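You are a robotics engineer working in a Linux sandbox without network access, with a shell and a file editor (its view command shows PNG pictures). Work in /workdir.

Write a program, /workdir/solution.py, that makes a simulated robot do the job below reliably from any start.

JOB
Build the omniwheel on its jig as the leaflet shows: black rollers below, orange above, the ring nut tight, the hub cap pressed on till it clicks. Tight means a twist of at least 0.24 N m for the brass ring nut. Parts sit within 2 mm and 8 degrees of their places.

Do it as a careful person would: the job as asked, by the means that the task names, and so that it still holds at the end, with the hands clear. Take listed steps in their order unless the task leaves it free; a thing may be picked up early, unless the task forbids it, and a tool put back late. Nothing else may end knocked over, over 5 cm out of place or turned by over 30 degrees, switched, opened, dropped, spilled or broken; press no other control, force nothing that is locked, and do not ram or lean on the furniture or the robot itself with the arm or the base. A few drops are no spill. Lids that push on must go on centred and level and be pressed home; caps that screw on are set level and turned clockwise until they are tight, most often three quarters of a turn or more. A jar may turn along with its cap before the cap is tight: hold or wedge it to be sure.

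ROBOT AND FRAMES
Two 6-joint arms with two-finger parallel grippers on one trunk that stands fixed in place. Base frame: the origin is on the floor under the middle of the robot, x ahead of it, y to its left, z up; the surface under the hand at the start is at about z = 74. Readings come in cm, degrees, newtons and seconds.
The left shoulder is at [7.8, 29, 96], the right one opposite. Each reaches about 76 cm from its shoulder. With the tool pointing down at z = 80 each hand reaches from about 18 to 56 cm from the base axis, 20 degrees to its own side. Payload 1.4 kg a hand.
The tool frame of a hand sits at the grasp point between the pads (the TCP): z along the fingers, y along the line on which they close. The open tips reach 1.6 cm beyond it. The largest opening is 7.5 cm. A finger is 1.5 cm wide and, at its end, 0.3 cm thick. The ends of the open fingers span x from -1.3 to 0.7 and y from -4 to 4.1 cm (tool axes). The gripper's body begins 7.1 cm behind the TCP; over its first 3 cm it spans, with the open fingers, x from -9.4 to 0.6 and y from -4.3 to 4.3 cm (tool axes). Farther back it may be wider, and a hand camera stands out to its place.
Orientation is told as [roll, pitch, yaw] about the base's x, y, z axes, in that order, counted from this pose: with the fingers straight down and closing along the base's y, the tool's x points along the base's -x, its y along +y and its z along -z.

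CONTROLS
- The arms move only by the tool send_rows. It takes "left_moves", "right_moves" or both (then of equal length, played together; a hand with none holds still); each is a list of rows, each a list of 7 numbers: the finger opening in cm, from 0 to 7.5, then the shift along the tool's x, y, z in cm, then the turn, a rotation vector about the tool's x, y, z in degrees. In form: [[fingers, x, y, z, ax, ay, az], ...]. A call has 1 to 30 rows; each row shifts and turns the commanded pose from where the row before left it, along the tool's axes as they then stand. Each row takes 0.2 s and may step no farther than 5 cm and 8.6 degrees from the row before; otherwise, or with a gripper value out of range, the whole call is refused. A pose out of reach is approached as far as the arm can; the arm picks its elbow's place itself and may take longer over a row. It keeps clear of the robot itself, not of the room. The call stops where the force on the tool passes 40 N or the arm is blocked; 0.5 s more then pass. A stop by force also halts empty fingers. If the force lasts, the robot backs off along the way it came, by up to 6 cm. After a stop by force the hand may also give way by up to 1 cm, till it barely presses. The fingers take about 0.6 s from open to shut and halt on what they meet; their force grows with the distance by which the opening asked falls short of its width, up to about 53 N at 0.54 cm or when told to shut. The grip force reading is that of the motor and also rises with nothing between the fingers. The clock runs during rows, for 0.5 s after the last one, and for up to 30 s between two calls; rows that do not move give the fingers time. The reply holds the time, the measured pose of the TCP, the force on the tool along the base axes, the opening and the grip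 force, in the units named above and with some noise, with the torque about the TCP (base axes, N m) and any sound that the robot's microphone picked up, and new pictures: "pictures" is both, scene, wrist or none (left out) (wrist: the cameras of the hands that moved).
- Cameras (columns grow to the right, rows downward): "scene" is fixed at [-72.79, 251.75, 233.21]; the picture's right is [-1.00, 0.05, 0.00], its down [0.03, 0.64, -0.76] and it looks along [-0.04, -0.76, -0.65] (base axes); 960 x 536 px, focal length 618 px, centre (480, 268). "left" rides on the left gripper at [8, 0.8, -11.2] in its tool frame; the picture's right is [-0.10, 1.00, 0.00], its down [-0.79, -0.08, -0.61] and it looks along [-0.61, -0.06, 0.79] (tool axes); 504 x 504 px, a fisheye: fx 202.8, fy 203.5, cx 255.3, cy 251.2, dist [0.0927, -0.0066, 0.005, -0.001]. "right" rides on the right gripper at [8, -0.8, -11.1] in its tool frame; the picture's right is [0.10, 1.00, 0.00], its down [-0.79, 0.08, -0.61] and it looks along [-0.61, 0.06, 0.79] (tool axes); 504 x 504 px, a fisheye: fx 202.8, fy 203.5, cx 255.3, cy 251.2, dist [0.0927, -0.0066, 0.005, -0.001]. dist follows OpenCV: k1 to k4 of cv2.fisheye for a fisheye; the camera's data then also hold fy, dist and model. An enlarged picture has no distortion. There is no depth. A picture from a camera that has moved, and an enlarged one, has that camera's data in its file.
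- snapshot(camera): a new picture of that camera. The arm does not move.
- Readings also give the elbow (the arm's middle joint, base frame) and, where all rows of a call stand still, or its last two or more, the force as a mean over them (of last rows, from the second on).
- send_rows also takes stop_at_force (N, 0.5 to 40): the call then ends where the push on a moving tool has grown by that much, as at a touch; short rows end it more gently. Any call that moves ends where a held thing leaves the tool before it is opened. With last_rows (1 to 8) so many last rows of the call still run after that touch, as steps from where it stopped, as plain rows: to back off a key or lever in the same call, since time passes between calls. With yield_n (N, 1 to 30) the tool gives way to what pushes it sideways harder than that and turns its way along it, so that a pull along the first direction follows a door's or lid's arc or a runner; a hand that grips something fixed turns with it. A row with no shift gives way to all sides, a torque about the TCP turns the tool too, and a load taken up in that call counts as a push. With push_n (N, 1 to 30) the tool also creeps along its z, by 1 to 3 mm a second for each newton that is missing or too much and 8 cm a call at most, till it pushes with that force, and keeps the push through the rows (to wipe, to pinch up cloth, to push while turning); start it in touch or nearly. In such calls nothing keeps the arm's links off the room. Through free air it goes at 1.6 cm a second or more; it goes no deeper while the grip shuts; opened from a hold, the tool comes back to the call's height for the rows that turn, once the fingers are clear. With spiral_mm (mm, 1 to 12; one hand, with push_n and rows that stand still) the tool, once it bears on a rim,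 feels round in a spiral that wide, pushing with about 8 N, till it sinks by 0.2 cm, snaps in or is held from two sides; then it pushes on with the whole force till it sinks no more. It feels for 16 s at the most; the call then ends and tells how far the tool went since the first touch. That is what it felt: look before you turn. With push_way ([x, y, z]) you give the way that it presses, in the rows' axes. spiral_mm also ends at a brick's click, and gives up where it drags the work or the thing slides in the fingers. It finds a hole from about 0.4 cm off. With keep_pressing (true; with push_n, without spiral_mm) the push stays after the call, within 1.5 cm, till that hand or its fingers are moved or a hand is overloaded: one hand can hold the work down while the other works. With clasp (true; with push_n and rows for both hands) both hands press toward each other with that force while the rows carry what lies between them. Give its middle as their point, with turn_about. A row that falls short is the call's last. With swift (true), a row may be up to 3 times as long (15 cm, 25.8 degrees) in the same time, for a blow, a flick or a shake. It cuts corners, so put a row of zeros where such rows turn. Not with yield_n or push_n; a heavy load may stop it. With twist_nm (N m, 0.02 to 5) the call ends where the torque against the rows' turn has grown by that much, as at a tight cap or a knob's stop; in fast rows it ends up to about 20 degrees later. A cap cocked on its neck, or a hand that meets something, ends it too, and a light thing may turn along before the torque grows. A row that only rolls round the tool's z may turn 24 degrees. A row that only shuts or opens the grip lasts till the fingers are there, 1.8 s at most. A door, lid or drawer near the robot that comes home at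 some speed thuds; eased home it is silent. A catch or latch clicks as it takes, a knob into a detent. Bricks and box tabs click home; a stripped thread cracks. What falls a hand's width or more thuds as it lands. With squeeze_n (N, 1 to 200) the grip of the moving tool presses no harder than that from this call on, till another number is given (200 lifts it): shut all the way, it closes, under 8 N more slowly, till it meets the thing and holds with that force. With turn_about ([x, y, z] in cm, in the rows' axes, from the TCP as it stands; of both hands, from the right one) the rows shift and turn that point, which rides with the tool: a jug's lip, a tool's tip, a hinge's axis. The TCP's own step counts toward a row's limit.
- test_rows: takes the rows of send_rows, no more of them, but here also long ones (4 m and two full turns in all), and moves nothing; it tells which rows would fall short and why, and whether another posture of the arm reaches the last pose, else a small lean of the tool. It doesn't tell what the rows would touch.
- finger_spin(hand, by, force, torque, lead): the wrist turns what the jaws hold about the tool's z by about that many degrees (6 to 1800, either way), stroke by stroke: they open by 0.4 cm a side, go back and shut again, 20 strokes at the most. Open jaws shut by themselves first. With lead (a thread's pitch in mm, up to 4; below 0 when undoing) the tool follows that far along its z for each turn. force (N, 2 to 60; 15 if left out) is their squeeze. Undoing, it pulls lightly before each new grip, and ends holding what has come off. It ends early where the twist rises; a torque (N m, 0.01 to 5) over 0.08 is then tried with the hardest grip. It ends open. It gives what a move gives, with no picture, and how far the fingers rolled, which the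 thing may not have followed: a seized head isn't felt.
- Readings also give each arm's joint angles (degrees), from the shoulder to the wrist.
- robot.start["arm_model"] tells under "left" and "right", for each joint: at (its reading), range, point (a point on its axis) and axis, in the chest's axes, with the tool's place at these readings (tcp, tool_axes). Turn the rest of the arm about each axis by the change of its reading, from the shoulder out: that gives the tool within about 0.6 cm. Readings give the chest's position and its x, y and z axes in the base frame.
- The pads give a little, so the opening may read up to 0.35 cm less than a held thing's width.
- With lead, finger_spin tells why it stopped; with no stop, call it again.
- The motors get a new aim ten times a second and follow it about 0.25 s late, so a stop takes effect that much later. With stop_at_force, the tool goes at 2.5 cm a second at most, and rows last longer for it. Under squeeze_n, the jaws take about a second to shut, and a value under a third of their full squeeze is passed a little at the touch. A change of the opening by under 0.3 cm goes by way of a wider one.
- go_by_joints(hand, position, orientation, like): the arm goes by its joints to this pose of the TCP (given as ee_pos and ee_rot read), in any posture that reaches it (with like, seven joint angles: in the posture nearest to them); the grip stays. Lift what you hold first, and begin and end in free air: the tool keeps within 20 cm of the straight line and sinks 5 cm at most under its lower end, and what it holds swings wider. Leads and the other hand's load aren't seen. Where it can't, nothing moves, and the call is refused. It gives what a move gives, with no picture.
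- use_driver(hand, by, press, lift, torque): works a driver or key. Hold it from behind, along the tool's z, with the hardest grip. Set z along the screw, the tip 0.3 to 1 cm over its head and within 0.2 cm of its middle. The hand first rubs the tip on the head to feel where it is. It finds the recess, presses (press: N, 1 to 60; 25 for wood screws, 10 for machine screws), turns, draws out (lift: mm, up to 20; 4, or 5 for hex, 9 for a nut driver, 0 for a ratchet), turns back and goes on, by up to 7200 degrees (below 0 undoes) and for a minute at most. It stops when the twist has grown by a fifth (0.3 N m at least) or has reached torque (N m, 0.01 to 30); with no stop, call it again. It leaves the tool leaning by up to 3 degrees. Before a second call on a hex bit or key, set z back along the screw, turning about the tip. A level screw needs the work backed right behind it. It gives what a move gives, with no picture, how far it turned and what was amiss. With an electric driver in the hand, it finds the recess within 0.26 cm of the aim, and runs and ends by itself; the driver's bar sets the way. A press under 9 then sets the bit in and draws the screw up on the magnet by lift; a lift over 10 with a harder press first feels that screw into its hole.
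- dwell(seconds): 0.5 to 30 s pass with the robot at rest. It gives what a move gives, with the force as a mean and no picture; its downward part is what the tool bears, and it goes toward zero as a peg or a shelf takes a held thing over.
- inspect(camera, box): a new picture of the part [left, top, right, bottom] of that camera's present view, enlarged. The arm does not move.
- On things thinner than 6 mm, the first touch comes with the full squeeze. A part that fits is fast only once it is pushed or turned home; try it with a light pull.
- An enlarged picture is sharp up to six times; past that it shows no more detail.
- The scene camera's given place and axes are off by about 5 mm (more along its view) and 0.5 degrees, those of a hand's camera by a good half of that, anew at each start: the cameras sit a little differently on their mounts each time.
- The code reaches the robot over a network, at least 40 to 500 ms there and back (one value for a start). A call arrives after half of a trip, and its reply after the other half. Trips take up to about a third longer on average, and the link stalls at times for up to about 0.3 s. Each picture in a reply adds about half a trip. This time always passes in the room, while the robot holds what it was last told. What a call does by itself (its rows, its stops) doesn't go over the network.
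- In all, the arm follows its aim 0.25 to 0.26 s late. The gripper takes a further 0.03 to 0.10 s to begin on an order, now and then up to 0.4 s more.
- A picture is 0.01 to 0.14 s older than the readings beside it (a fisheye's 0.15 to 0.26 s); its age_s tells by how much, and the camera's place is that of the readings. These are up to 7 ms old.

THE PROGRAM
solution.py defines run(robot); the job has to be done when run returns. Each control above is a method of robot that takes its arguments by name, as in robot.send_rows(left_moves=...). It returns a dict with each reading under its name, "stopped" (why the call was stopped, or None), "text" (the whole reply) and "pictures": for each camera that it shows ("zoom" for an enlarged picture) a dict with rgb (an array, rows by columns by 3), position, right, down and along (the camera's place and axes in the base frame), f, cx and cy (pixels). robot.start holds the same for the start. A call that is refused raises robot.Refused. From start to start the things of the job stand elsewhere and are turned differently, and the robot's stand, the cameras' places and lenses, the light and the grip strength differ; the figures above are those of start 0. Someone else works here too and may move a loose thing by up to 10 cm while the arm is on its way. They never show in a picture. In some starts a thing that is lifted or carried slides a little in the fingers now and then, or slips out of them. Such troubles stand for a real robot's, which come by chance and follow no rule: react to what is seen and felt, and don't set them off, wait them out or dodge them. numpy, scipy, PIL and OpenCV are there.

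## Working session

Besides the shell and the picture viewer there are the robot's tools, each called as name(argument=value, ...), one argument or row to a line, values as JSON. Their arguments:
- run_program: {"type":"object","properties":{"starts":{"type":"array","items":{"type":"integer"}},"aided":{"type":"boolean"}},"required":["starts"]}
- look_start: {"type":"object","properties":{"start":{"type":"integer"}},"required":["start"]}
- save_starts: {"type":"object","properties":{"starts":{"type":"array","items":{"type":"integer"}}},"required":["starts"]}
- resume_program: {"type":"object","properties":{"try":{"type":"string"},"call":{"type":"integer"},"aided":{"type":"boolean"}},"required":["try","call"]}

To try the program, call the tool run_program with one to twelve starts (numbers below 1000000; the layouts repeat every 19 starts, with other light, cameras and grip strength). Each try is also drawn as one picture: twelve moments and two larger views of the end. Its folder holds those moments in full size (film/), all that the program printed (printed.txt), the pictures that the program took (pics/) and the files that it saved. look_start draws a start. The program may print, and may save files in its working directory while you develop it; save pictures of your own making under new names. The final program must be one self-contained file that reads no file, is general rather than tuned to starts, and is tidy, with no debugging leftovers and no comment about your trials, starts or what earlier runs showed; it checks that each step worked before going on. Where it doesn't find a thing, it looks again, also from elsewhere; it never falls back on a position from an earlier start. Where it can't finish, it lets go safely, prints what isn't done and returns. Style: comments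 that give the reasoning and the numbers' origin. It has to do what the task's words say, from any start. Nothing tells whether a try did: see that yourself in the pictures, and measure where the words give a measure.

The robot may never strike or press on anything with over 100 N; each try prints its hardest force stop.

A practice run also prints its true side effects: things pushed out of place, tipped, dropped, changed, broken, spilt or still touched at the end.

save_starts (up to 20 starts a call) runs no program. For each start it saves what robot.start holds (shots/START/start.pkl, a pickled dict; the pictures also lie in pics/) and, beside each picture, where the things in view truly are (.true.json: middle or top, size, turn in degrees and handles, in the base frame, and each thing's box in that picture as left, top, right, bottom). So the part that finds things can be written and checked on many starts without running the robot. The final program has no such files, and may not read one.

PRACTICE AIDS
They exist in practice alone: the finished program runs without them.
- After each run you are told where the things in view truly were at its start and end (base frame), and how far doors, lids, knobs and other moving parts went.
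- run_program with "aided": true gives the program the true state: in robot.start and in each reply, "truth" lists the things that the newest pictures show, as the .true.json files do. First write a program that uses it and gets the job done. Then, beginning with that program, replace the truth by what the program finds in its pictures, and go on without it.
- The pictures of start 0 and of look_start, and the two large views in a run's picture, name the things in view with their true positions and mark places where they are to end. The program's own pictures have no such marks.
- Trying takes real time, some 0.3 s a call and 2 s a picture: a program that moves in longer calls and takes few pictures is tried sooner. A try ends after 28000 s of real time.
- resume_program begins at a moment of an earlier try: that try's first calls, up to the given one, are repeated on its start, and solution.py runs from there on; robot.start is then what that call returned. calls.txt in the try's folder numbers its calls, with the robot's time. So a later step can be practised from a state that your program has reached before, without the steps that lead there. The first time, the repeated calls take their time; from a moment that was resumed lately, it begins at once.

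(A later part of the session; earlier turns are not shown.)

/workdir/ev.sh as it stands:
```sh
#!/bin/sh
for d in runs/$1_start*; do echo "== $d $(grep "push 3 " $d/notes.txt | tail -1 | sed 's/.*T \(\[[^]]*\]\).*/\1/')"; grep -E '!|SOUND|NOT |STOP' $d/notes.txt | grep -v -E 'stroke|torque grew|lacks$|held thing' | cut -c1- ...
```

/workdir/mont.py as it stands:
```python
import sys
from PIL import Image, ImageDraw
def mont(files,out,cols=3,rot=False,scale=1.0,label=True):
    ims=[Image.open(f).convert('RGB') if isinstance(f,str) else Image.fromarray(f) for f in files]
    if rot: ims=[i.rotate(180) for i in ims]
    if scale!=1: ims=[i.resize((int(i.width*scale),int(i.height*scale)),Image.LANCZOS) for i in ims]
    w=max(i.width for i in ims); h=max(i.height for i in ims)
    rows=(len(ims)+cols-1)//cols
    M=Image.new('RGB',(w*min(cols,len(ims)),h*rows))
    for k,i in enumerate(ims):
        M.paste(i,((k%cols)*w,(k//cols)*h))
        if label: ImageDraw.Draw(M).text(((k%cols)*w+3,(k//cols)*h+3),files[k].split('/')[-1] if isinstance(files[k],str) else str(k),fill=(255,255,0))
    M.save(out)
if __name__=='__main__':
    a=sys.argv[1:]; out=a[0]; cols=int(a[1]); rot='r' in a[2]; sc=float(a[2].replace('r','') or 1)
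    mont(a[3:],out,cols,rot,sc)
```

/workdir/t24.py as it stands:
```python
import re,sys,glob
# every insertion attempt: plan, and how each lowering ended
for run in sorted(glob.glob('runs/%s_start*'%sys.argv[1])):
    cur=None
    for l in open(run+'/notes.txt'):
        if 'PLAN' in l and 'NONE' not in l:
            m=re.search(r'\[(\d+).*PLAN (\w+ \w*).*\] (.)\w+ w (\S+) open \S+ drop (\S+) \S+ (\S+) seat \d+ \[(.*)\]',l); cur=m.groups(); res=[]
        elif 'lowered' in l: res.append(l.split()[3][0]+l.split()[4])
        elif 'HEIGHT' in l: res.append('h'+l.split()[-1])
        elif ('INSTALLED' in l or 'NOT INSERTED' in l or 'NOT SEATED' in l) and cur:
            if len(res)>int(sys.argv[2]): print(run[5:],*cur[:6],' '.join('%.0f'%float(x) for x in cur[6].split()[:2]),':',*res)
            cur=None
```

run_program(
  starts=[110,111,112,113,114,115,116,117,118,127],
)

```text
start 110: the program ran to its end; ended at 1383 s after 789 calls; force stops 0; side effects: none; picture: runs/039_start110/film.png
truly, at the start (base frame, cm): wheel hub middle [33.6, 23.0, 78.2], turned -96.0 degrees; grey lower disc middle [65.9, 34.4, 74.6], turned 71.0 degrees; white middle disc middle [65.9, 18.9, 75.1], turned -161.0 degrees; blue top disc middle [59.4, -12.5, 75.3], turned 47.0 degrees; black barrel roller middle [30.0, 29.1, 75.0], turned 142.0 degrees; black barrel roller middle [54.9, 12.9, 75.0], turned -31.0 degrees; black barrel roller middle [38.8, 32.3, 75.0], turned 99.0 degrees; black barrel roller middle [36.5, 3.8, 75.0], turned -17.0 degrees; black barrel roller middle [31.4, 4.2, 75.0], turned 10.0 degrees; orange barrel roller middle [52.2, -32.5, 75.0], turned 103.0 degrees; orange barrel roller middle [59.7, -23.8, 75.0], turned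 115.0 degrees; orange barrel roller middle [57.2, 7.3, 75.0], turned 121.0 degrees; orange barrel roller middle [54.1, -23.0, 75.0], turned 20.0 degrees; orange barrel roller middle [26.7, -3.4, 75.9], turned -91.0 degrees; orange barrel roller middle [38.7, 9.4, 75.0], turned 66.0 degrees; brass ring nut middle [26.5, -2.1, 74.4], turned 178.0 degrees
truly, at the end (base frame, cm): wheel hub middle [48.0, 5.0, 80.6], turned -92.0 degrees; grey lower disc middle [48.0, 5.0, 77.7], turned 27.0 degrees; white middle disc middle [48.0, 5.0, 79.5], turned 147.0 degrees; blue top disc middle [48.0, 5.0, 81.8], turned 87.0 degrees; black barrel roller middle [44.4, 3.2, 78.2], turned 117.0 degrees; black barrel roller middle [51.5, 6.8, 78.2], turned -63.0 degrees; black barrel roller middle [51.3, 2.8, 78.2], turned -123.0 degrees; black barrel roller middle [47.8, 1.0, 78.2], turned -3.0 degrees; black barrel roller middle [44.6, 7.2, 78.2], turned -123.0 degrees; orange barrel roller middle [50.2, 8.4, 80.4], turned 147.0 degrees; orange barrel roller middle [52.0, 4.8, 80.4], turned 87.0 degrees; orange barrel roller middle [45.9, 1.6, 80.4], turned 147.0 degrees; orange barrel roller middle [49.8, 1.4, 80.4], turned 28.0 degrees; orange barrel roller middle [46.2, 8.5, 80.4], turned 27.0 degrees; orange barrel roller middle [44.0, 5.2, 80.4], turned 87.0 degrees; brass ring nut middle [48.0, 5.0, 83.5], turned 141.0 degrees
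The omniwheel is built: all parts sit, the ring nut is tight and the hub cap is on.

start 111: the program ran to its end; ended at 1616 s after 735 calls; force stops 0; side effects: none; picture: runs/039_start111/film.png
truly, at the start (base frame, cm): wheel hub middle [47.1, -7.4, 78.2], turned 74.0 degrees; grey lower disc middle [62.4, 27.6, 74.6], turned 155.0 degrees; white middle disc middle [65.2, 12.9, 75.1], turned -23.0 degrees; blue top disc middle [65.3, -10.2, 75.3], turned 84.0 degrees; black barrel roller middle [55.2, 9.5, 75.0], turned -40.0 degrees; black barrel roller middle [32.6, 2.8, 75.0], turned 25.0 degrees; black barrel roller middle [42.8, 9.8, 75.0], turned -62.0 degrees; black barrel roller middle [36.9, 15.5, 75.0], turned -48.0 degrees; black barrel roller middle [30.9, 23.4, 75.0], turned -125.0 degrees; black barrel roller middle [38.9, 27.3, 75.0], turned -18.0 degrees; orange barrel roller middle [30.1, -9.8, 75.0], turned 108.0 degrees; orange barrel roller middle [65.6, 1.7, 75.0], turned 96.0 degrees; orange barrel roller middle [51.1, -30.9, 75.0], turned -156.0 degrees; orange barrel roller middle [57.3, -12.2, 75.0], turned 94.0 degrees; orange barrel roller middle [43.6, -0.4, 75.8], turned -28.0 degrees; orange barrel roller middle [56.1, -6.6, 75.0], turned 48.0 degrees
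truly, at the end (base frame, cm): wheel hub middle [48.0, 0.0, 80.6], turned 88.0 degrees; grey lower disc middle [48.0, 0.0, 77.7], turned 90.0 degrees; white middle disc middle [48.0, 0.0, 79.5], turned -31.0 degrees; blue top disc middle [48.0, 0.0, 81.8], turned 149.0 degrees; black barrel roller middle [51.5, -2.0, 78.2], turned -120.0 degrees; black barrel roller middle [48.0, -4.0, 78.2], turned 0.0 degrees; black barrel roller middle [44.6, -2.0, 78.2], turned -60.0 degrees; black barrel roller middle [44.5, 2.0, 78.2], turned 61.0 degrees; orange barrel roller middle [46.0, -3.5, 80.4], turned 149.0 degrees; orange barrel roller middle [50.0, 3.4, 80.4], turned -31.0 degrees; orange barrel roller middle [50.0, -3.5, 80.4], turned -151.0 degrees; orange barrel roller middle [46.0, 3.5, 80.4], turned 29.0 degrees; orange barrel roller middle [44.0, 0.0, 80.4], turned -90.0 degrees; orange barrel roller middle [52.0, 0.0, 80.4], turned 89.0 degrees; brass ring nut middle [48.0, 0.0, 83.5], turned -131.0 degrees; red hub cap middle [48.0, 0.0, 84.9], turned 143.0 degrees
The omniwheel is built: all parts sit, the ring nut is tight and the hub cap is on.

start 112: the program ran to its end; ended at 1561 s after 846 calls; force stops 0; side effects: none; picture: runs/039_start112/film.png
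truly, at the start (base frame, cm): wheel hub middle [47.6, 7.6, 78.2], turned 174.0 degrees; grey lower disc middle [71.9, 34.3, 74.6], turned 10.0 degrees; white middle disc middle [63.0, 11.0, 75.1], turned -86.0 degrees; blue top disc middle [62.6, -1.9, 75.3], turned -172.0 degrees; black barrel roller middle [30.0, 11.0, 75.0], turned -109.0 degrees; black barrel roller middle [62.6, 21.5, 75.0], turned 130.0 degrees; black barrel roller middle [61.9, 29.0, 75.0], turned 165.0 degrees; black barrel roller middle [37.6, -5.6, 75.0], turned 138.0 degrees; black barrel roller middle [36.3, 5.6, 75.0], turned 162.0 degrees; black barrel roller middle [45.8, -9.6, 75.0], turned 69.0 degrees; orange barrel roller middle [34.4, 0.0, 75.0], turned -43.0 degrees; orange barrel roller middle [53.2, -8.5, 75.0], turned 80.0 degrees; orange barrel roller middle [29.2, -1.7, 75.0], turned -5.0 degrees; orange barrel roller middle [51.2, -30.7, 75.0], turned -130.0 degrees; orange barrel roller middle [43.4, -2.1, 75.8], turned -97.0 degrees; orange barrel roller middle [39.3, -32.5, 75.0], turned -87.0 degrees
truly, at the end (base frame, cm): wheel hub middle [48.0, 0.0, 80.6], turned 148.0 degrees; grey lower disc middle [48.0, 0.0, 77.7], turned -33.0 degrees; white middle disc middle [48.0, 0.0, 79.5], turned -93.0 degrees; blue top disc middle [48.0, 0.0, 81.8], turned -153.0 degrees; black barrel roller middle [47.7, -4.0, 78.2], turned 177.0 degrees; black barrel roller middle [51.6, 1.7, 78.2], turned 117.0 degrees; black barrel roller middle [51.3, -2.3, 78.2], turned 57.0 degrees; black barrel roller middle [44.5, -1.9, 78.2], turned 117.0 degrees; black barrel roller middle [44.6, 2.0, 78.2], turned 57.0 degrees; orange barrel roller middle [50.1, 3.4, 80.4], turned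 -33.0 degrees; orange barrel roller middle [49.8, -3.6, 80.4], turned 27.0 degrees; orange barrel roller middle [46.1, 3.5, 80.4], turned 27.0 degrees; orange barrel roller middle [52.0, -0.3, 80.4], turned -92.0 degrees; orange barrel roller middle [44.0, 0.1, 80.4], turned -93.0 degrees; orange barrel roller middle [45.8, -3.4, 80.4], turned -33.0 degrees; brass ring nut middle [48.0, 0.0, 83.5], turned -7.0 degrees
The omniwheel is built: all parts sit, the ring nut is tight and the hub cap is on.

start 113: the program ran to its end; ended at 1428 s after 806 calls; force stops 0; side effects: none; picture: runs/039_start113/film.png
truly, at the start (base frame, cm): wheel hub middle [59.3, -19.1, 78.2], turned 114.0 degrees; grey lower disc middle [72.6, 29.8, 74.6], turned -130.0 degrees; white middle disc middle [67.2, 13.3, 75.1], turned -70.0 degrees; blue top disc middle [64.6, -8.0, 75.3], turned 85.0 degrees; black barrel roller middle [48.3, 24.0, 75.4], turned 82.0 degrees; black barrel roller middle [37.9, -1.4, 75.0], turned -159.0 degrees; black barrel roller middle [53.0, 7.7, 75.0], turned 47.0 degrees; black barrel roller middle [29.9, 3.9, 75.0], turned -45.0 degrees; black barrel roller middle [56.6, 2.4, 75.0], turned -142.0 degrees; black barrel roller middle [38.8, 13.0, 75.0], turned -78.0 degrees; orange barrel roller middle [46.8, -9.7, 75.0], turned 155.0 degrees; orange barrel roller middle [35.3, -9.4, 75.0], turned 82.0 degrees; orange barrel roller middle [70.3, -16.8, 75.0], turned -49.0 degrees; orange barrel roller middle [39.8, 4.9, 75.0], turned -69.0 degrees; orange barrel roller middle [39.6, -31.8, 75.0], turned -48.0 degrees; brass ring nut middle [57.2, -30.6, 74.4], turned -114.0 degrees
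truly, at the end (base frame, cm): wheel hub middle [48.0, 0.0, 80.6], turned 148.0 degrees; grey lower disc middle [48.0, 0.0, 77.7], turned 147.0 degrees; white middle disc middle [48.0, 0.0, 79.5], turned -93.0 degrees; blue top disc middle [48.0, 0.0, 81.8], turned 85.0 degrees; black barrel roller middle [51.3, -2.3, 78.2], turned 57.0 degrees; black barrel roller middle [47.7, -4.0, 78.2], turned 176.0 degrees; black barrel roller middle [44.5, -1.8, 78.2], turned -64.0 degrees; black barrel roller middle [51.6, 1.7, 78.2], turned -63.0 degrees; black barrel roller middle [44.7, 2.2, 78.2], turned -123.0 degrees; orange barrel roller middle [52.0, -0.3, 80.4], turned -93.0 degrees; orange barrel roller middle [46.2, 3.6, 80.4], turned -154.0 degrees; orange barrel roller middle [45.8, -3.3, 80.3], turned -34.0 degrees; orange barrel roller middle [50.2, 3.3, 80.4], turned -34.0 degrees; orange barrel roller middle [44.0, 0.3, 80.3], turned -93.0 degrees; orange barrel roller middle [49.8, -3.6, 80.3], turned 26.0 degrees; brass ring nut middle [48.0, 0.0, 83.5], turned -133.0 degrees
The omniwheel is built: all parts sit, the ring nut is tight and the hub cap is on.

start 114: the program ran to its end; ended at 1576 s after 849 calls; force stops 0; side effects: none; picture: runs/039_start114/film.png
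truly, at the start (base frame, cm): wheel hub middle [60.4, 8.2, 78.2], turned -154.0 degrees; grey lower disc middle [74.6, 32.0, 74.6], turned -1.0 degrees; white middle disc middle [60.3, 24.7, 75.1], turned 103.0 degrees; blue top disc middle [60.0, -1.3, 75.3], turned -87.0 degrees; black barrel roller middle [35.8, 6.2, 75.0], turned 169.0 degrees; black barrel roller middle [59.1, 36.0, 75.0], turned -117.0 degrees; black barrel roller middle [52.9, 11.5, 75.8], turned -1.0 degrees; black barrel roller middle [58.8, 15.4, 75.0], turned 119.0 degrees; black barrel roller middle [46.3, -0.6, 75.0], turned -13.0 degrees; black barrel roller middle [57.5, 41.9, 75.0], turned -35.0 degrees; orange barrel roller middle [70.1, -1.9, 75.0], turned -172.0 degrees; orange barrel roller middle [51.3, -28.9, 75.0], turned 74.0 degrees; orange barrel roller middle [57.0, -17.2, 75.0], turned -19.0 degrees; orange barrel roller middle [33.8, -14.8, 75.0], turned -138.0 degrees; orange barrel roller middle [59.0, -27.6, 75.0], turned 57.0 degrees; orange barrel roller middle [38.8, 10.9, 75.0], turned -120.0 degrees
truly, at the end (base frame, cm): wheel hub middle [48.0, 10.0, 80.6], turned -152.0 degrees; grey lower disc middle [48.0, 10.0, 77.7], turned -34.0 degrees; white middle disc middle [48.0, 10.0, 79.5], turned 86.0 degrees; blue top disc middle [48.0, 10.0, 81.8], turned -94.0 degrees; black barrel roller middle [51.6, 11.8, 78.2], turned 116.0 degrees; black barrel roller middle [44.4, 8.2, 78.2], turned -65.0 degrees; black barrel roller middle [51.3, 7.8, 78.2], turned -124.0 degrees; black barrel roller middle [44.7, 12.2, 78.2], turned 56.0 degrees; black barrel roller middle [47.7, 6.0, 78.2], turned -3.0 degrees; orange barrel roller middle [52.0, 9.7, 80.4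], turned -94.0 degrees; orange barrel roller middle [45.7, 6.7, 80.4], turned -34.0 degrees; orange barrel roller middle [46.3, 13.6, 80.4], turned 26.0 degrees; orange barrel roller middle [49.7, 6.4, 80.4], turned -154.0 degrees; orange barrel roller middle [50.3, 13.3, 80.4], turned 146.0 degrees; orange barrel roller middle [44.0, 10.3, 80.4], turned -94.0 degrees; brass ring nut middle [48.0, 10.0, 83.5], turned -57.0 degrees
The omniwheel is built: all parts sit, the ring nut is tight and the hub cap is on.

start 115: the program ran to its end; ended at 1608 s after 868 calls; force stops 0; side effects: none; picture: runs/039_start115/film.png
truly, at the start (base frame, cm): wheel hub middle [68.7, -32.5, 78.2], turned 33.0 degrees; grey lower disc middle [60.9, 26.9, 74.6], turned -89.0 degrees; white middle disc middle [62.2, 0.1, 75.1], turned -145.0 degrees; blue top disc middle [61.8, -18.6, 75.3], turned -88.0 degrees; black barrel roller middle [47.5, -1.0, 75.8], turned -17.0 degrees; black barrel roller middle [65.2, 11.4, 75.0], turned 173.0 degrees; black barrel roller middle [37.8, 10.0, 75.0], turned -14.0 degrees; black barrel roller middle [25.8, 18.0, 75.0], turned -79.0 degrees; black barrel roller middle [31.4, 7.0, 75.0], turned 13.0 degrees; black barrel roller middle [36.3, 15.1, 75.0], turned 135.0 degrees; orange barrel roller middle [34.4, -40.8, 75.0], turned -42.0 degrees; orange barrel roller middle [58.1, -29.2, 75.0], turned -43.0 degrees; orange barrel roller middle [65.7, -44.2, 75.0], turned 81.0 degrees; orange barrel roller middle [33.0, -10.7, 75.0], turned -72.0 degrees; orange barrel roller middle [46.6, -13.9, 75.0], turned -176.0 degrees; orange barrel roller middle [70.4, -20.6, 75.0], turned -102.0 degrees
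truly, at the end (base frame, cm): wheel hub middle [48.0, -5.0, 80.6], turned 28.0 degrees; grey lower disc middle [48.0, -5.0, 77.7], turned -153.0 degrees; white middle disc middle [48.0, -5.0, 79.5], turned -153.0 degrees; blue top disc middle [48.0, -5.0, 81.8], turned -33.0 degrees; black barrel roller middle [44.7, -2.8, 78.2], turned -123.0 degrees; black barrel roller middle [51.4, -7.2, 78.2], turned -123.0 degrees; black barrel roller middle [47.8, -9.0, 78.2], turned -3.0 degrees; black barrel roller middle [44.5, -6.9, 78.2], turned -63.0 degrees; orange barrel roller middle [45.8, -8.3, 80.4], turned 147.0 degrees; orange barrel roller middle [49.8, -8.6, 80.4], turned 27.0 degrees; orange barrel roller middle [50.1, -1.6, 80.4], turned 147.0 degrees; orange barrel roller middle [44.0, -4.9, 80.4], turned -93.0 degrees; orange barrel roller middle [46.1, -1.5, 80.4], turned -153.0 degrees; orange barrel roller middle [52.0, -5.2, 80.4], turned -93.0 degrees; brass ring nut middle [48.0, -5.0, 83.5], turned 178.0 degrees; red hub cap middle [48.0, -5.0, 84.9], turned -95.0 degrees
The omniwheel is built: all parts sit, the ring nut is tight and the hub cap is on.

start 116: the program ran to its end; ended at 1385 s after 753 calls; force stops 0; side effects: none; picture: runs/039_start116/film.png
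truly, at the start (base frame, cm): wheel hub middle [57.5, 32.5, 78.2], turned 17.0 degrees; grey lower disc middle [72.9, 36.1, 74.6], turned -141.0 degrees; white middle disc middle [61.1, 18.4, 75.1], turned 6.0 degrees; blue top disc middle [35.6, 0.4, 75.3], turned 39.0 degrees; black barrel roller middle [32.0, 11.0, 75.0], turned -56.0 degrees; black barrel roller middle [52.1, 7.3, 75.8], turned -111.0 degrees; black barrel roller middle [36.2, 27.6, 75.0], turned -134.0 degrees; black barrel roller middle [59.2, 4.8, 75.0], turned 26.0 degrees; black barrel roller middle [67.2, -1.3, 75.0], turned 144.0 degrees; black barrel roller middle [30.6, 21.4, 75.0], turned 136.0 degrees; orange barrel roller middle [56.6, -20.1, 75.0], turned 110.0 degrees; orange barrel roller middle [57.0, -3.3, 75.0], turned -61.0 degrees; orange barrel roller middle [39.4, -22.5, 75.0], turned 125.0 degrees; orange barrel roller middle [50.9, -12.7, 75.8], turned -8.0 degrees; orange barrel roller middle [47.2, 9.1, 75.8], turned 134.0 degrees; orange barrel roller middle [25.3, -7.8, 75.0], turned -128.0 degrees
truly, at the end (base frame, cm): wheel hub middle [48.0, 5.0, 80.6], turned 29.0 degrees; grey lower disc middle [48.0, 5.0, 77.7], turned -151.0 degrees; white middle disc middle [48.0, 5.0, 79.5], turned -31.0 degrees; blue top disc middle [48.0, 5.0, 81.8], turned 29.0 degrees; black barrel roller middle [47.9, 1.0, 78.2], turned 180.0 degrees; black barrel roller middle [44.5, 3.0, 78.2], turned 118.0 degrees; black barrel roller middle [44.6, 7.1, 78.2], turned 59.0 degrees; black barrel roller middle [51.5, 6.9, 78.2], turned -61.0 degrees; black barrel roller middle [51.4, 2.9, 78.2], turned -121.0 degrees; orange barrel roller middle [52.0, 4.9, 80.4], turned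 89.0 degrees; orange barrel roller middle [50.1, 8.4, 80.4], turned -31.0 degrees; orange barrel roller middle [46.1, 8.5, 80.4], turned -151.0 degrees; orange barrel roller middle [50.0, 1.5, 80.4], turned 29.0 degrees; orange barrel roller middle [44.0, 5.1, 80.4], turned 89.0 degrees; orange barrel roller middle [46.0, 1.6, 80.4], turned 149.0 degrees; brass ring nut middle [48.0, 5.0, 83.5], turned 159.0 degrees
The omniwheel is built: all parts sit, the ring nut is tight and the hub cap is on.

start 117: the program ran to its end; ended at 1564 s after 877 calls; force stops 0; side effects: none; picture: runs/039_start117/film.png
truly, at the start (base frame, cm): wheel hub middle [61.0, 13.0, 78.2], turned -123.0 degrees; grey lower disc middle [69.4, 39.4, 74.6], turned 130.0 degrees; white middle disc middle [61.0, 22.8, 75.1], turned -98.0 degrees; blue top disc middle [37.5, -25.2, 75.3], turned 18.0 degrees; black barrel roller middle [48.7, 5.2, 75.8], turned 129.0 degrees; black barrel roller middle [40.9, 27.5, 75.4], turned -37.0 degrees; black barrel roller middle [52.4, 9.9, 75.8], turned -154.0 degrees; black barrel roller middle [29.7, 30.8, 75.0], turned -28.0 degrees; black barrel roller middle [41.2, 33.1, 75.1], turned -177.0 degrees; black barrel roller middle [63.1, 2.4, 75.0], turned 100.0 degrees; orange barrel roller middle [67.3, 9.5, 75.0], turned 68.0 degrees; orange barrel roller middle [57.7, 3.6, 75.0], turned 15.0 degrees; orange barrel roller middle [35.9, 7.9, 75.0], turned 116.0 degrees; orange barrel roller middle [66.3, -3.8, 75.0], turned -28.0 degrees; orange barrel roller middle [36.6, -15.4, 75.0], turned -121.0 degrees; orange barrel roller middle [39.8, -2.7, 75.0], turned 149.0 degrees
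truly, at the end (base frame, cm): wheel hub middle [48.0, 10.0, 80.6], turned -92.0 degrees; grey lower disc middle [48.0, 10.0, 77.7], turned 148.0 degrees; white middle disc middle [48.0, 10.0, 79.5], turned -152.0 degrees; blue top disc middle [48.0, 10.0, 81.8], turned 88.0 degrees; black barrel roller middle [44.5, 8.1, 78.2], turned 118.0 degrees; black barrel roller middle [51.4, 7.9, 78.2], turned -122.0 degrees; black barrel roller middle [48.1, 14.0, 78.2], turned 179.0 degrees; black barrel roller middle [47.9, 6.0, 78.2], turned 178.0 degrees; orange barrel roller middle [52.0, 9.8, 80.4], turned 89.0 degrees; orange barrel roller middle [46.2, 13.5, 80.4], turned 28.0 degrees; orange barrel roller middle [44.1, 10.1, 80.4], turned 88.0 degrees; orange barrel roller middle [50.1, 13.4, 80.4], turned -31.0 degrees; orange barrel roller middle [49.9, 6.5, 80.4], turned -152.0 degrees; orange barrel roller middle [45.9, 6.6, 80.4], turned 148.0 degrees; brass ring nut middle [48.0, 10.0, 83.5], turned 56.0 degrees; red hub cap middle [48.0, 10.0, 84.9], turned -90.0 degrees
The omniwheel is built: all parts sit, the ring nut is tight and the hub cap is on.

start 118: the program ran to its end; ended at 1332 s after 774 calls; force stops 0; side effects: none; picture: runs/039_start118/film.png
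truly, at the start (base frame, cm): wheel hub middle [63.7, -18.9, 78.2], turned -167.0 degrees; grey lower disc middle [69.9, 31.8, 74.6], turned -137.0 degrees; white middle disc middle [62.9, 14.6, 75.1], turned -83.0 degrees; blue top disc middle [64.3, -4.7, 75.3], turned -98.0 degrees; black barrel roller middle [37.0, 24.1, 75.0], turned 28.0 degrees; black barrel roller middle [56.1, 4.2, 75.0], turned -118.0 degrees; black barrel roller middle [36.8, 7.9, 75.0], turned -77.0 degrees; black barrel roller middle [45.1, 20.0, 75.4], turned -83.0 degrees; black barrel roller middle [39.1, 14.3, 75.0], turned -56.0 degrees; black barrel roller middle [39.3, -1.9, 75.0], turned 83.0 degrees; orange barrel roller middle [33.0, -4.4, 75.0], turned -1.0 degrees; orange barrel roller middle [57.6, -26.7, 75.0], turned 15.0 degrees; orange barrel roller middle [32.0, -22.8, 75.0], turned 126.0 degrees; orange barrel roller middle [44.7, -3.3, 75.8], turned 61.0 degrees; orange barrel roller middle [53.2, -32.0, 75.0], turned -17.0 degrees; orange barrel roller middle [39.9, -8.8, 75.0], turned -31.0 degrees
truly, at the end (base frame, cm): wheel hub middle [48.0, 0.0, 80.6], turned -92.0 degrees; grey lower disc middle [48.0, 0.0, 77.7], turned 145.0 degrees; white middle disc middle [48.0, 0.0, 79.5], turned -95.0 degrees; blue top disc middle [48.0, 0.0, 81.8], turned -95.0 degrees; black barrel roller middle [44.8, 2.3, 78.2], turned -125.0 degrees; black barrel roller middle [44.4, -1.7, 78.2], turned -65.0 degrees; black barrel roller middle [47.6, -4.0, 78.2], turned 176.0 degrees; black barrel roller middle [51.3, -2.3, 78.2], turned 55.0 degrees; orange barrel roller middle [45.7, -3.3, 80.4], turned -35.0 degrees; orange barrel roller middle [50.3, 3.2, 80.3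], turned 145.0 degrees; orange barrel roller middle [49.7, -3.6, 80.3], turned -155.0 degrees; orange barrel roller middle [44.0, 0.3, 80.4], turned 85.0 degrees; orange barrel roller middle [52.0, -0.4, 80.3], turned -95.0 degrees; orange barrel roller middle [46.3, 3.6, 80.4], turned 25.0 degrees; brass ring nut middle [48.0, 0.0, 83.5], turned 123.0 degrees; red hub cap middle [48.0, 0.0, 84.9], turned -135.0 degrees
The omniwheel is built: all parts sit, the ring nut is tight and the hub cap is on.

start 127: the program ran to its end; ended at 1351 s after 746 calls; force stops 0; side effects: none; picture: runs/039_start127/film.png
truly, at the start (base frame, cm): wheel hub middle [36.9, 13.4, 78.2], turned -46.0 degrees; grey lower disc middle [61.7, 38.0, 74.6], turned -160.0 degrees; white middle disc middle [59.5, 16.0, 75.1], turned 5.0 degrees; blue top disc middle [60.4, -3.3, 75.3], turned -81.0 degrees; black barrel roller middle [30.1, 15.2, 75.0], turned 131.0 degrees; black barrel roller middle [40.0, 22.3, 75.0], turned 101.0 degrees; black barrel roller middle [44.4, 19.6, 75.0], turned -86.0 degrees; black barrel roller middle [38.6, 27.7, 75.0], turned 27.0 degrees; black barrel roller middle [39.1, -2.0, 75.0], turned 83.0 degrees; black barrel roller middle [80.7, 30.2, 75.0], turned 126.0 degrees; orange barrel roller middle [69.3, 7.3, 75.0], turned -131.0 degrees; orange barrel roller middle [41.4, 5.9, 75.0], turned -80.0 degrees; orange barrel roller middle [70.7, -0.7, 75.0], turned 117.0 degrees; orange barrel roller middle [47.9, -14.2, 76.0], turned -45.0 degrees; orange barrel roller middle [39.3, -19.8, 75.0], turned -78.0 degrees; orange barrel roller middle [38.2, -7.6, 75.0], turned -67.0 degrees
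truly, at the end (base frame, cm): grey lower disc middle [48.0, 10.0, 77.7], turned -153.0 degrees; white middle disc middle [48.0, 10.0, 79.5], turned -33.0 degrees; blue top disc middle [48.0, 10.0, 81.8], turned -33.0 degrees; black barrel roller middle [44.4, 8.2, 78.2], turned 117.0 degrees; black barrel roller middle [47.9, 6.0, 78.2], turned -3.0 degrees; black barrel roller middle [44.6, 12.1, 78.2], turned 57.0 degrees; black barrel roller middle [51.4, 7.9, 78.2], turned 57.0 degrees; orange barrel roller middle [49.8, 6.4, 80.4], turned -153.0 degrees; orange barrel roller middle [44.0, 10.2, 80.4], turned -93.0 degrees; orange barrel roller middle [52.0, 9.7, 80.4], turned -93.0 degrees; orange barrel roller middle [50.2, 13.3, 80.4], turned -33.0 degrees; orange barrel roller middle [45.8, 6.7, 80.4], turned 147.0 degrees; orange barrel roller middle [46.2, 13.5, 80.4], turned 27.0 degrees; brass ring nut middle [48.0, 10.0, 83.5], turned -37.0 degrees; red hub cap middle [48.0, 10.0, 84.9], turned -91.0 degrees; orange ball middle [49.0, 44.0, 76.5], turned -90.0 degrees
The omniwheel is built: all parts sit, the ring nut is tight and the hub cap is on.
```

```bash
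cd /workdir && ./ev.sh 039; ls runs/039_start110 | grep -v -E "pkl|jpg"; ls runs/039_start110/film
```

```text
== runs/039_start110 [0.1  0.12 0.53]
[114 155] !survey lacks grey disc;[781 1367] SOUND heard snap;
== runs/039_start111 [ 0.08 -0.05  0.57]
[285 576] !lineup none;[727 1597] SOUND heard snap;
== runs/039_start112 [-0.08  0.08  0.57]
[355 589] !doubt black roller 5 0.15 0.57 [-0.04 0.17 0.82 -0.11 13.22 9.69];[355 589] !right_wheel;[362 601] !doubt black roller 5 0.09 0.49 [-0.02 0.18 0.82 0.03 12.94 9.59];[362 601] NOT SEATED black roller;[377 633] !nopick;[838 1545] SOUND heard snap;
== runs/039_start113 [0.12 0.07 0.51]
[421 702] !nopick;[798 1413] SOUND heard snap;
== runs/039_start114 [-0.11 -0.25  0.5 ]
[841 1559] SOUND heard snap;
== runs/039_start115 [-0.02  0.09  0.54]
[343 600] !lineup none;[472 823] !nopick;[666 1165] !SLIPPED [ 53.32 -10.32 86.52] 1.5;[860 1591] SOUND heard snap;
== runs/039_start116 [-0.01  0.1   0.52]
[193 303] !nopick;[304 501] !nopick;[722 1336] STOPPED stopped in row 4 (right hand): the arm was blocked; the co;[744 1368] STOPPED stopped in row 4 (right hand): the arm was blocked; the co;[744 1368] SOUND heard snap;
== runs/039_start117 [-0.11 -0.09  0.5 ]
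[104 140] !survey lacks orange roller;[599 974] !nopick;[869 1548] SOUND heard snap;
== runs/039_start118 [0.12 0.14 0.52]
[766 1317] SOUND heard snap;
== runs/039_start127 [0.06 0.06 0.52]
[284 445] !nopick;[738 1335] SOUND heard snap;
039_start112 226 black roller r 2.0 0.26 p16/r-36 -3 2 : F0.8 F0.84 F0.8 T0.39 h0.35
039_start114 524 orange roller r 3.2 0.91 p42/r0 2 3 : T0.51 hinf T0.79 hinf T1.13 hinf F1.15 F1.13 T0.82 h0.87
039_start115 408 orange roller r 2.0 0.34 p-0/r-30 -4 0 : F0.88 F1.07 F1.03 F1.0 F0.96 T0.42 h0.4
039_start115 502 orange roller r 2.0 0.38 p17/r-30 -2 4 : F1.1 F1.12 F1.13 T0.68 h0.58
039_start115 613 orange roller r 3.2 0.84 p18/r0 4 -0 : T1.22 hinf T0.92 hinf T0.91 h0.95
039_start116 702 hub cap r 2.4 0.15 p48/r0 0 0 : T0.37 h0.39 h0.15 T0.15 h0.14
039_start117 317 black roller l 3.2 0.73 p-0/r0 3 2 : T0.53 h1.05 F1.1 T0.85 h0.96
calls.txt
film
film.png
notes.txt
pics
printed.txt
solution.py
00_0s.png
01_47s.png
02_84s.png
03_140s.png
04_224s.png
05_314s.png
06_492s.png
07_654s.png
08_809s.png
09_996s.png
10_1165s.png
11_1383s.png
```

View /workdir/runs/039_start110/film.png

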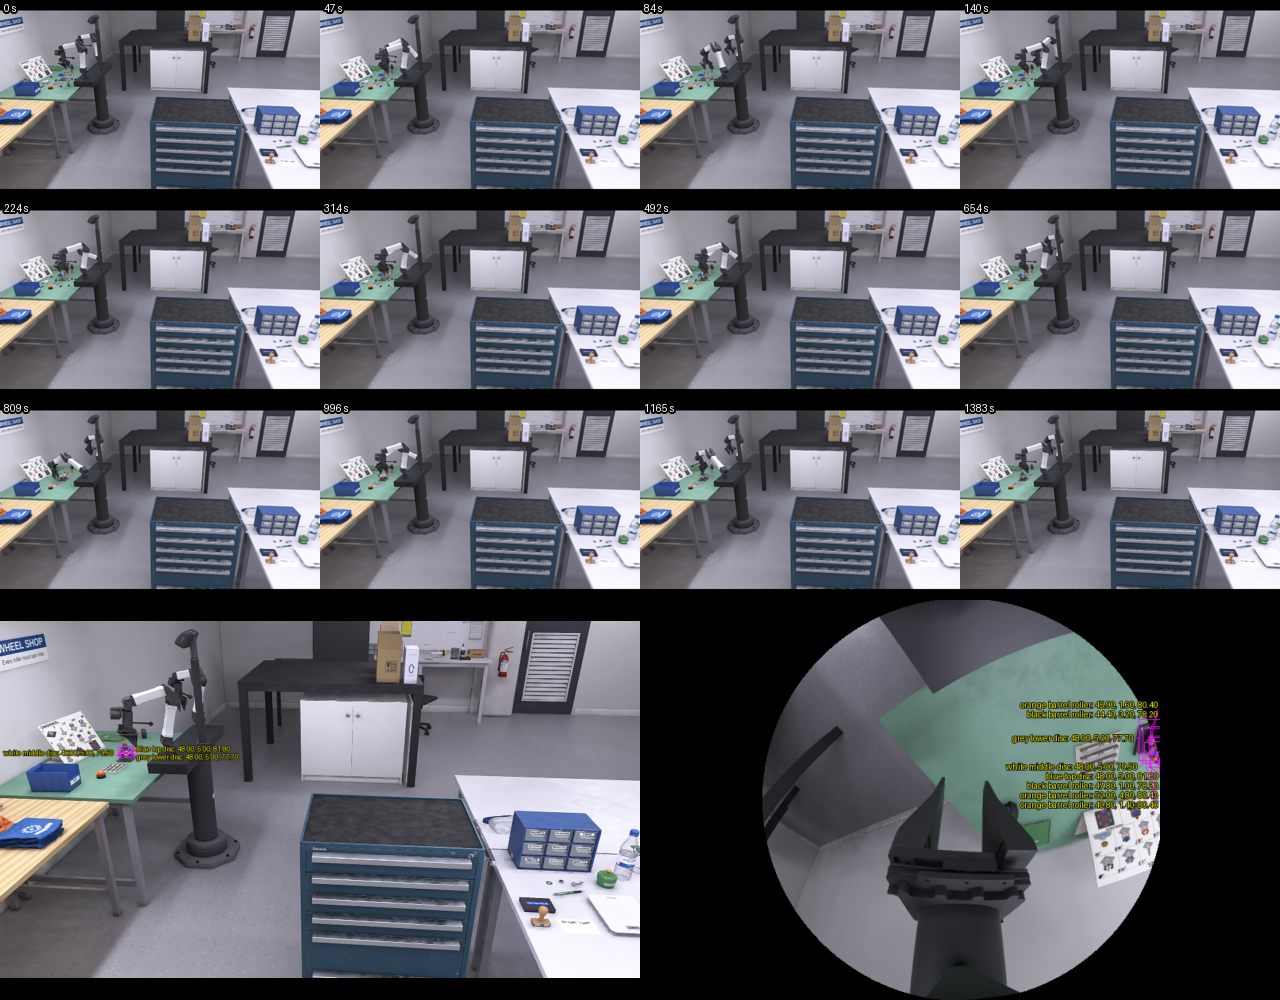

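```bash
cd /workdir && cat > last.sh <<'EOF'
#!/bin/sh
python mont.py m.jpg 5 0.6 $(for d in runs/$1_start*; do ls $d/pics/*.png | sort -t/ -k4 -n | tail -${2:-1} | head -1; done)
EOF
chmod +x last.sh; ./last.sh 039; ls runs/039_start116/pics | tail -4; awk -F'[][ ]' '$2>=694 && $2<=753' runs/039_start116/notes.txt | grep -v -E "work True" | cut -c1-210
```

```text
812_zoom.json
812_zoom.png
814_zoom.json
814_zoom.png
[698 1285]   sits ring nut 0 0.65 0.66 [-0.02  0.01 -0.05  0.49  0.03  0.31]
[698 1285] INSTALLED ring nut
[702 1297]  refine hub cap right True sup 0.7 moved [-0.17  0.09  0.08 -0.1  -0.24  0.31] at [ 70.71 -25.73  74.1 ]
[702 1297] PLAN hub cap [ 70.71 -25.73  74.1 ] right w 2.4 open 3.9 drop 0.15 p48/r-0 p48/r0 seat 0 [ 0.    0.   10.25] 0.1s
[704 1299]  refine hub cap right True sup 0.71 moved [-0.1  -0.11  0.07  0.16 -0.02  0.33] at [ 70.61 -25.84  74.17]
[705 1301]     glide [-0.19 -0.45 -1.11] err [-0.02  0.07 -0.07] rot 0.34 F [-4.6  0.4 -1.7] Tz 0.0
[706 1304]     glide [ 0.02 -0.07 -1.63] err [-0.1   0.04  0.13] rot 0.24 F [-1.4 -0.7  0.4] Tz 0.03
[707 1305]     glide [ 0.1  -0.04 -0.13] err [0.03 0.07 0.14] rot 0.12 F [ 2.1  0.2 -0.2] Tz 0.02
[708 1307]    fingers 0 -> 2.32 16.3
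[710 1312]   held True sup 0.66 off [ 0.08 -0.   -0.08 -0.5   1.27  0.26] gap 2.32
[710 1312]   LINE at [ 0.16 -0.13  1.86] [0.42 0.6  0.13] drop 0.15
[711 1316]     glide [-0.23  0.05 -1.01] err [ 0.07 -0.11 -0.24] rot 0.5 F [-0.5 -1.1 -0.5] Tz -0.02
[712 1317]     glide [-0.07  0.11  0.24] err [ 0.01 -0.05 -0.21] rot 0.19 F [ 0.6 -0.4  0.2] Tz -0.01
[713 1319]     glide [-0.01  0.05  0.21] err [ 0.    0.03 -0.17] rot 0.11 F [-3.5 -2.9  0.4] Tz 0.0
[714 1320]     glide [-0.   -0.03  0.17] err [-0.03 -0.06 -0.14] rot 0.15 F [-0.1  0.2  0.3] Tz 0.03
[715 1320]   held True sup 0.6 off [-0.01  0.01  0.01  0.04 -0.35 -0.01] gap 2.32
[715 1320]   LINE at [-0.01 -0.04  0.68] [-0.19 -0.26 -0.28] drop 0.15
[716 1323]     glide [0.01 0.03 0.17] err [-0.02  0.05 -0.05] rot 0.27 F [-1.2 -0.3 -0.1] Tz -0.02
[717 1325]     glide [ 0.02 -0.05 -0.65] err [0.11 0.12 0.45] rot 0.53 F [ 0.3  0.5 -0.1] Tz 0.02
[718 1329]   lowered True 0.37 wiggles 1
[719 1329]   held True sup 0.61 off [-0.   -0.    0.01 -0.04 -0.24  0.01] gap 2.32
[719 1329]   LINE at [-0.03  0.08  0.39] [ 0.02 -0.38 -0.62] drop 0.15
[719 1329]   HEIGHT 0.39
[720 1333]     push 4 F [1.5 2.  2.4] T [-0.02 -0.01 -0.02] yaw 126.86 lag [ 1.68  1.27  2.6   3.75 -4.51 -0.05] z 86.19 gap 2.27
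[721 1334]     push 8 F [3.  2.6 7.3] T [-0.01  0.03  0.01] yaw 126.83 lag [ 3.51  2.89  5.18  7.73 -9.48  0.05] z 86.05 gap 2.27
[722 1336]    STOPPED stopped in row 4 (right hand): the arm was blocked; the commanded pose is now the measured one
[722 1336]     push 12 F [-1.4 -0.5  0.3] T [ 0.07 -0.04 -0.03] yaw 126.82 lag [0. 0. 0. 0. 0. 0.] z 86.35 gap 2.27
[723 1338]     push 1.5 F [ 4.4  2.5 -0.7] T [ 0.    0.02 -0.04] yaw 126.74 lag [ 0.47  0.4   0.84  0.83 -1.22  0.02] z 86.29 gap 2.27
[724 1338]   held True sup 0.59 off [ 0.01 -0.   -0.02  0.12  0.11 -0.07] gap 2.27
[724 1338]   LINE at [-0.11 -0.03  0.15] [-0.61  0.8  -0.86] drop 0.15
[724 1338]   HEIGHT 0.15
[725 1342]     glide [0.1  0.1  0.72] err [-0.2  -0.   -0.34] rot 0.75 F [1.7 1.4 1.7] Tz 0.0
[726 1343]     glide [0.2  0.   0.34] err [-0.17 -0.14 -0.32] rot 0.7 F [-2.5 -1.9 -0.6] Tz -0.03
[727 1344]     glide [0.17 0.14 0.32] err [-0.12 -0.16 -0.32] rot 0.7 F [1.9 0.7 1.6] Tz 0.01
[728 1345]     glide [0.12 0.16 0.32] err [-0.12 -0.17 -0.31] rot 0.7 F [0.2 1.  0.8] Tz -0.01
[729 1347]     glide [0.12 0.17 0.31] err [-0.15 -0.18 -0.35] rot 0.72 F [-2.6 -2.3 -0.9] Tz -0.02
[730 1348]     glide [0.15 0.18 0.35] err [-0.14 -0.17 -0.26] rot 0.82 F [ 2.1  0.8 -0.5] Tz -0.04
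[731 1349]     glide [0.14 0.17 0.26] err [-0.13 -0.16 -0.29] rot 0.72 F [0.1 1.1 0.4] Tz -0.01
[732 1349]   held True sup 0.62 off [-0.01 -0.    0.02  0.03 -0.1  -0.02] gap 2.27
[732 1349]   LINE at [-0.19 -0.04  0.55] [-0.48  0.29 -0.82] drop 0.15
[733 1352]     glide [0.15 0.09 0.3 ] err [-0.24 -0.12 -0.21] rot 1.05 F [-0.5 -2.1 -0.5] Tz -0.03
[734 1354]     glide [0.24 0.12 0.21] err [-0.23 -0.11 -0.21] rot 0.96 F [-1.   0.5  0.1] Tz 0.0
[735 1355]     glide [0.23 0.11 0.21] err [-0.2  -0.11 -0.21] rot 0.85 F [-0.1  0.8  0.1] Tz -0.01
[736 1356]     glide [0.2  0.11 0.21] err [-0.15 -0.08 -0.21] rot 0.65 F [ 1.6 -0.3  1.6] Tz -0.06
[737 1357]     glide [0.15 0.08 0.21] err [-0.17 -0.09 -0.22] rot 0.75 F [0.5 0.3 0.4] Tz 0.03
[738 1358]     glide [0.17 0.09 0.22] err [-0.17 -0.09 -0.22] rot 0.66 F [1.2 1.2 0.8] Tz 0.03
[739 1360]     glide [0.17 0.09 0.22] err [-0.15 -0.09 -0.24] rot 0.75 F [0.6 1.4 0.1] Tz 0.03
[740 1362]     glide [ 0.15  0.09 -0.46] err [-0.06  0.02 -0.  ] rot 0.36 F [-1.  -0.7  0.2] Tz 0.03
[740 1362]   lowered True 0.15 wiggles 0
[741 1362]   held True sup 0.59 off [ 0.01  0.   -0.01  0.14  0.04 -0.06] gap 2.27
[741 1362]   LINE at [-0.07 -0.04  0.14] [-0.14  0.28  0.03] drop 0.15
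[741 1362]   HEIGHT 0.14
[742 1365]     push 4 F [ 0.5 -0.1  4.1] T [ 0.05 -0.07 -0.03] yaw 128.0 lag [ 1.7   1.29  2.77  3.81 -4.58 -0.06] z 86.14 gap 2.27
[743 1366]     push 8 F [-1.5 -1.7  7.2] T [ 0.12 -0.11  0.01] yaw 127.99 lag [ 3.43  3.    5.29  7.69 -9.28  0.18] z 85.97 gap 2.27
[744 1368]    STOPPED stopped in row 4 (right hand): the arm was blocked; the commanded pose is now the measured one
[744 1368]    SOUND heard snap
[744 1368]     push 12 F [ 1.4 -0.8 -1.1] T [0.04 0.01 0.05] yaw 127.98 lag [0. 0. 0. 0. 0. 0.] z 86.19 gap 2.27
[745 1369]     push 1.5 F [4.  2.2 0.6] T [ 0.08  0.01 -0.01] yaw 128.04 lag [ 0.5   0.55  0.95  1.33 -1.5   0.13] z 86.15 gap 2.27
[746 1371]    fingers 3.8 -> 3.77 0.1
[747 1372]     glide [-0.74 -0.57  0.9 ] err [-0.19 -0.25 -0.34] rot 1.4 F [ 0.7  0.2 -0.5] Tz 0.0
[752 1378]   sits hub cap 0 0.62 0.66 [-0.    0.01 -0.06 -0.57  1.58  0.14]
[752 1378] INSTALLED hub cap
[753 1384] END real 1837 wait 1341
```

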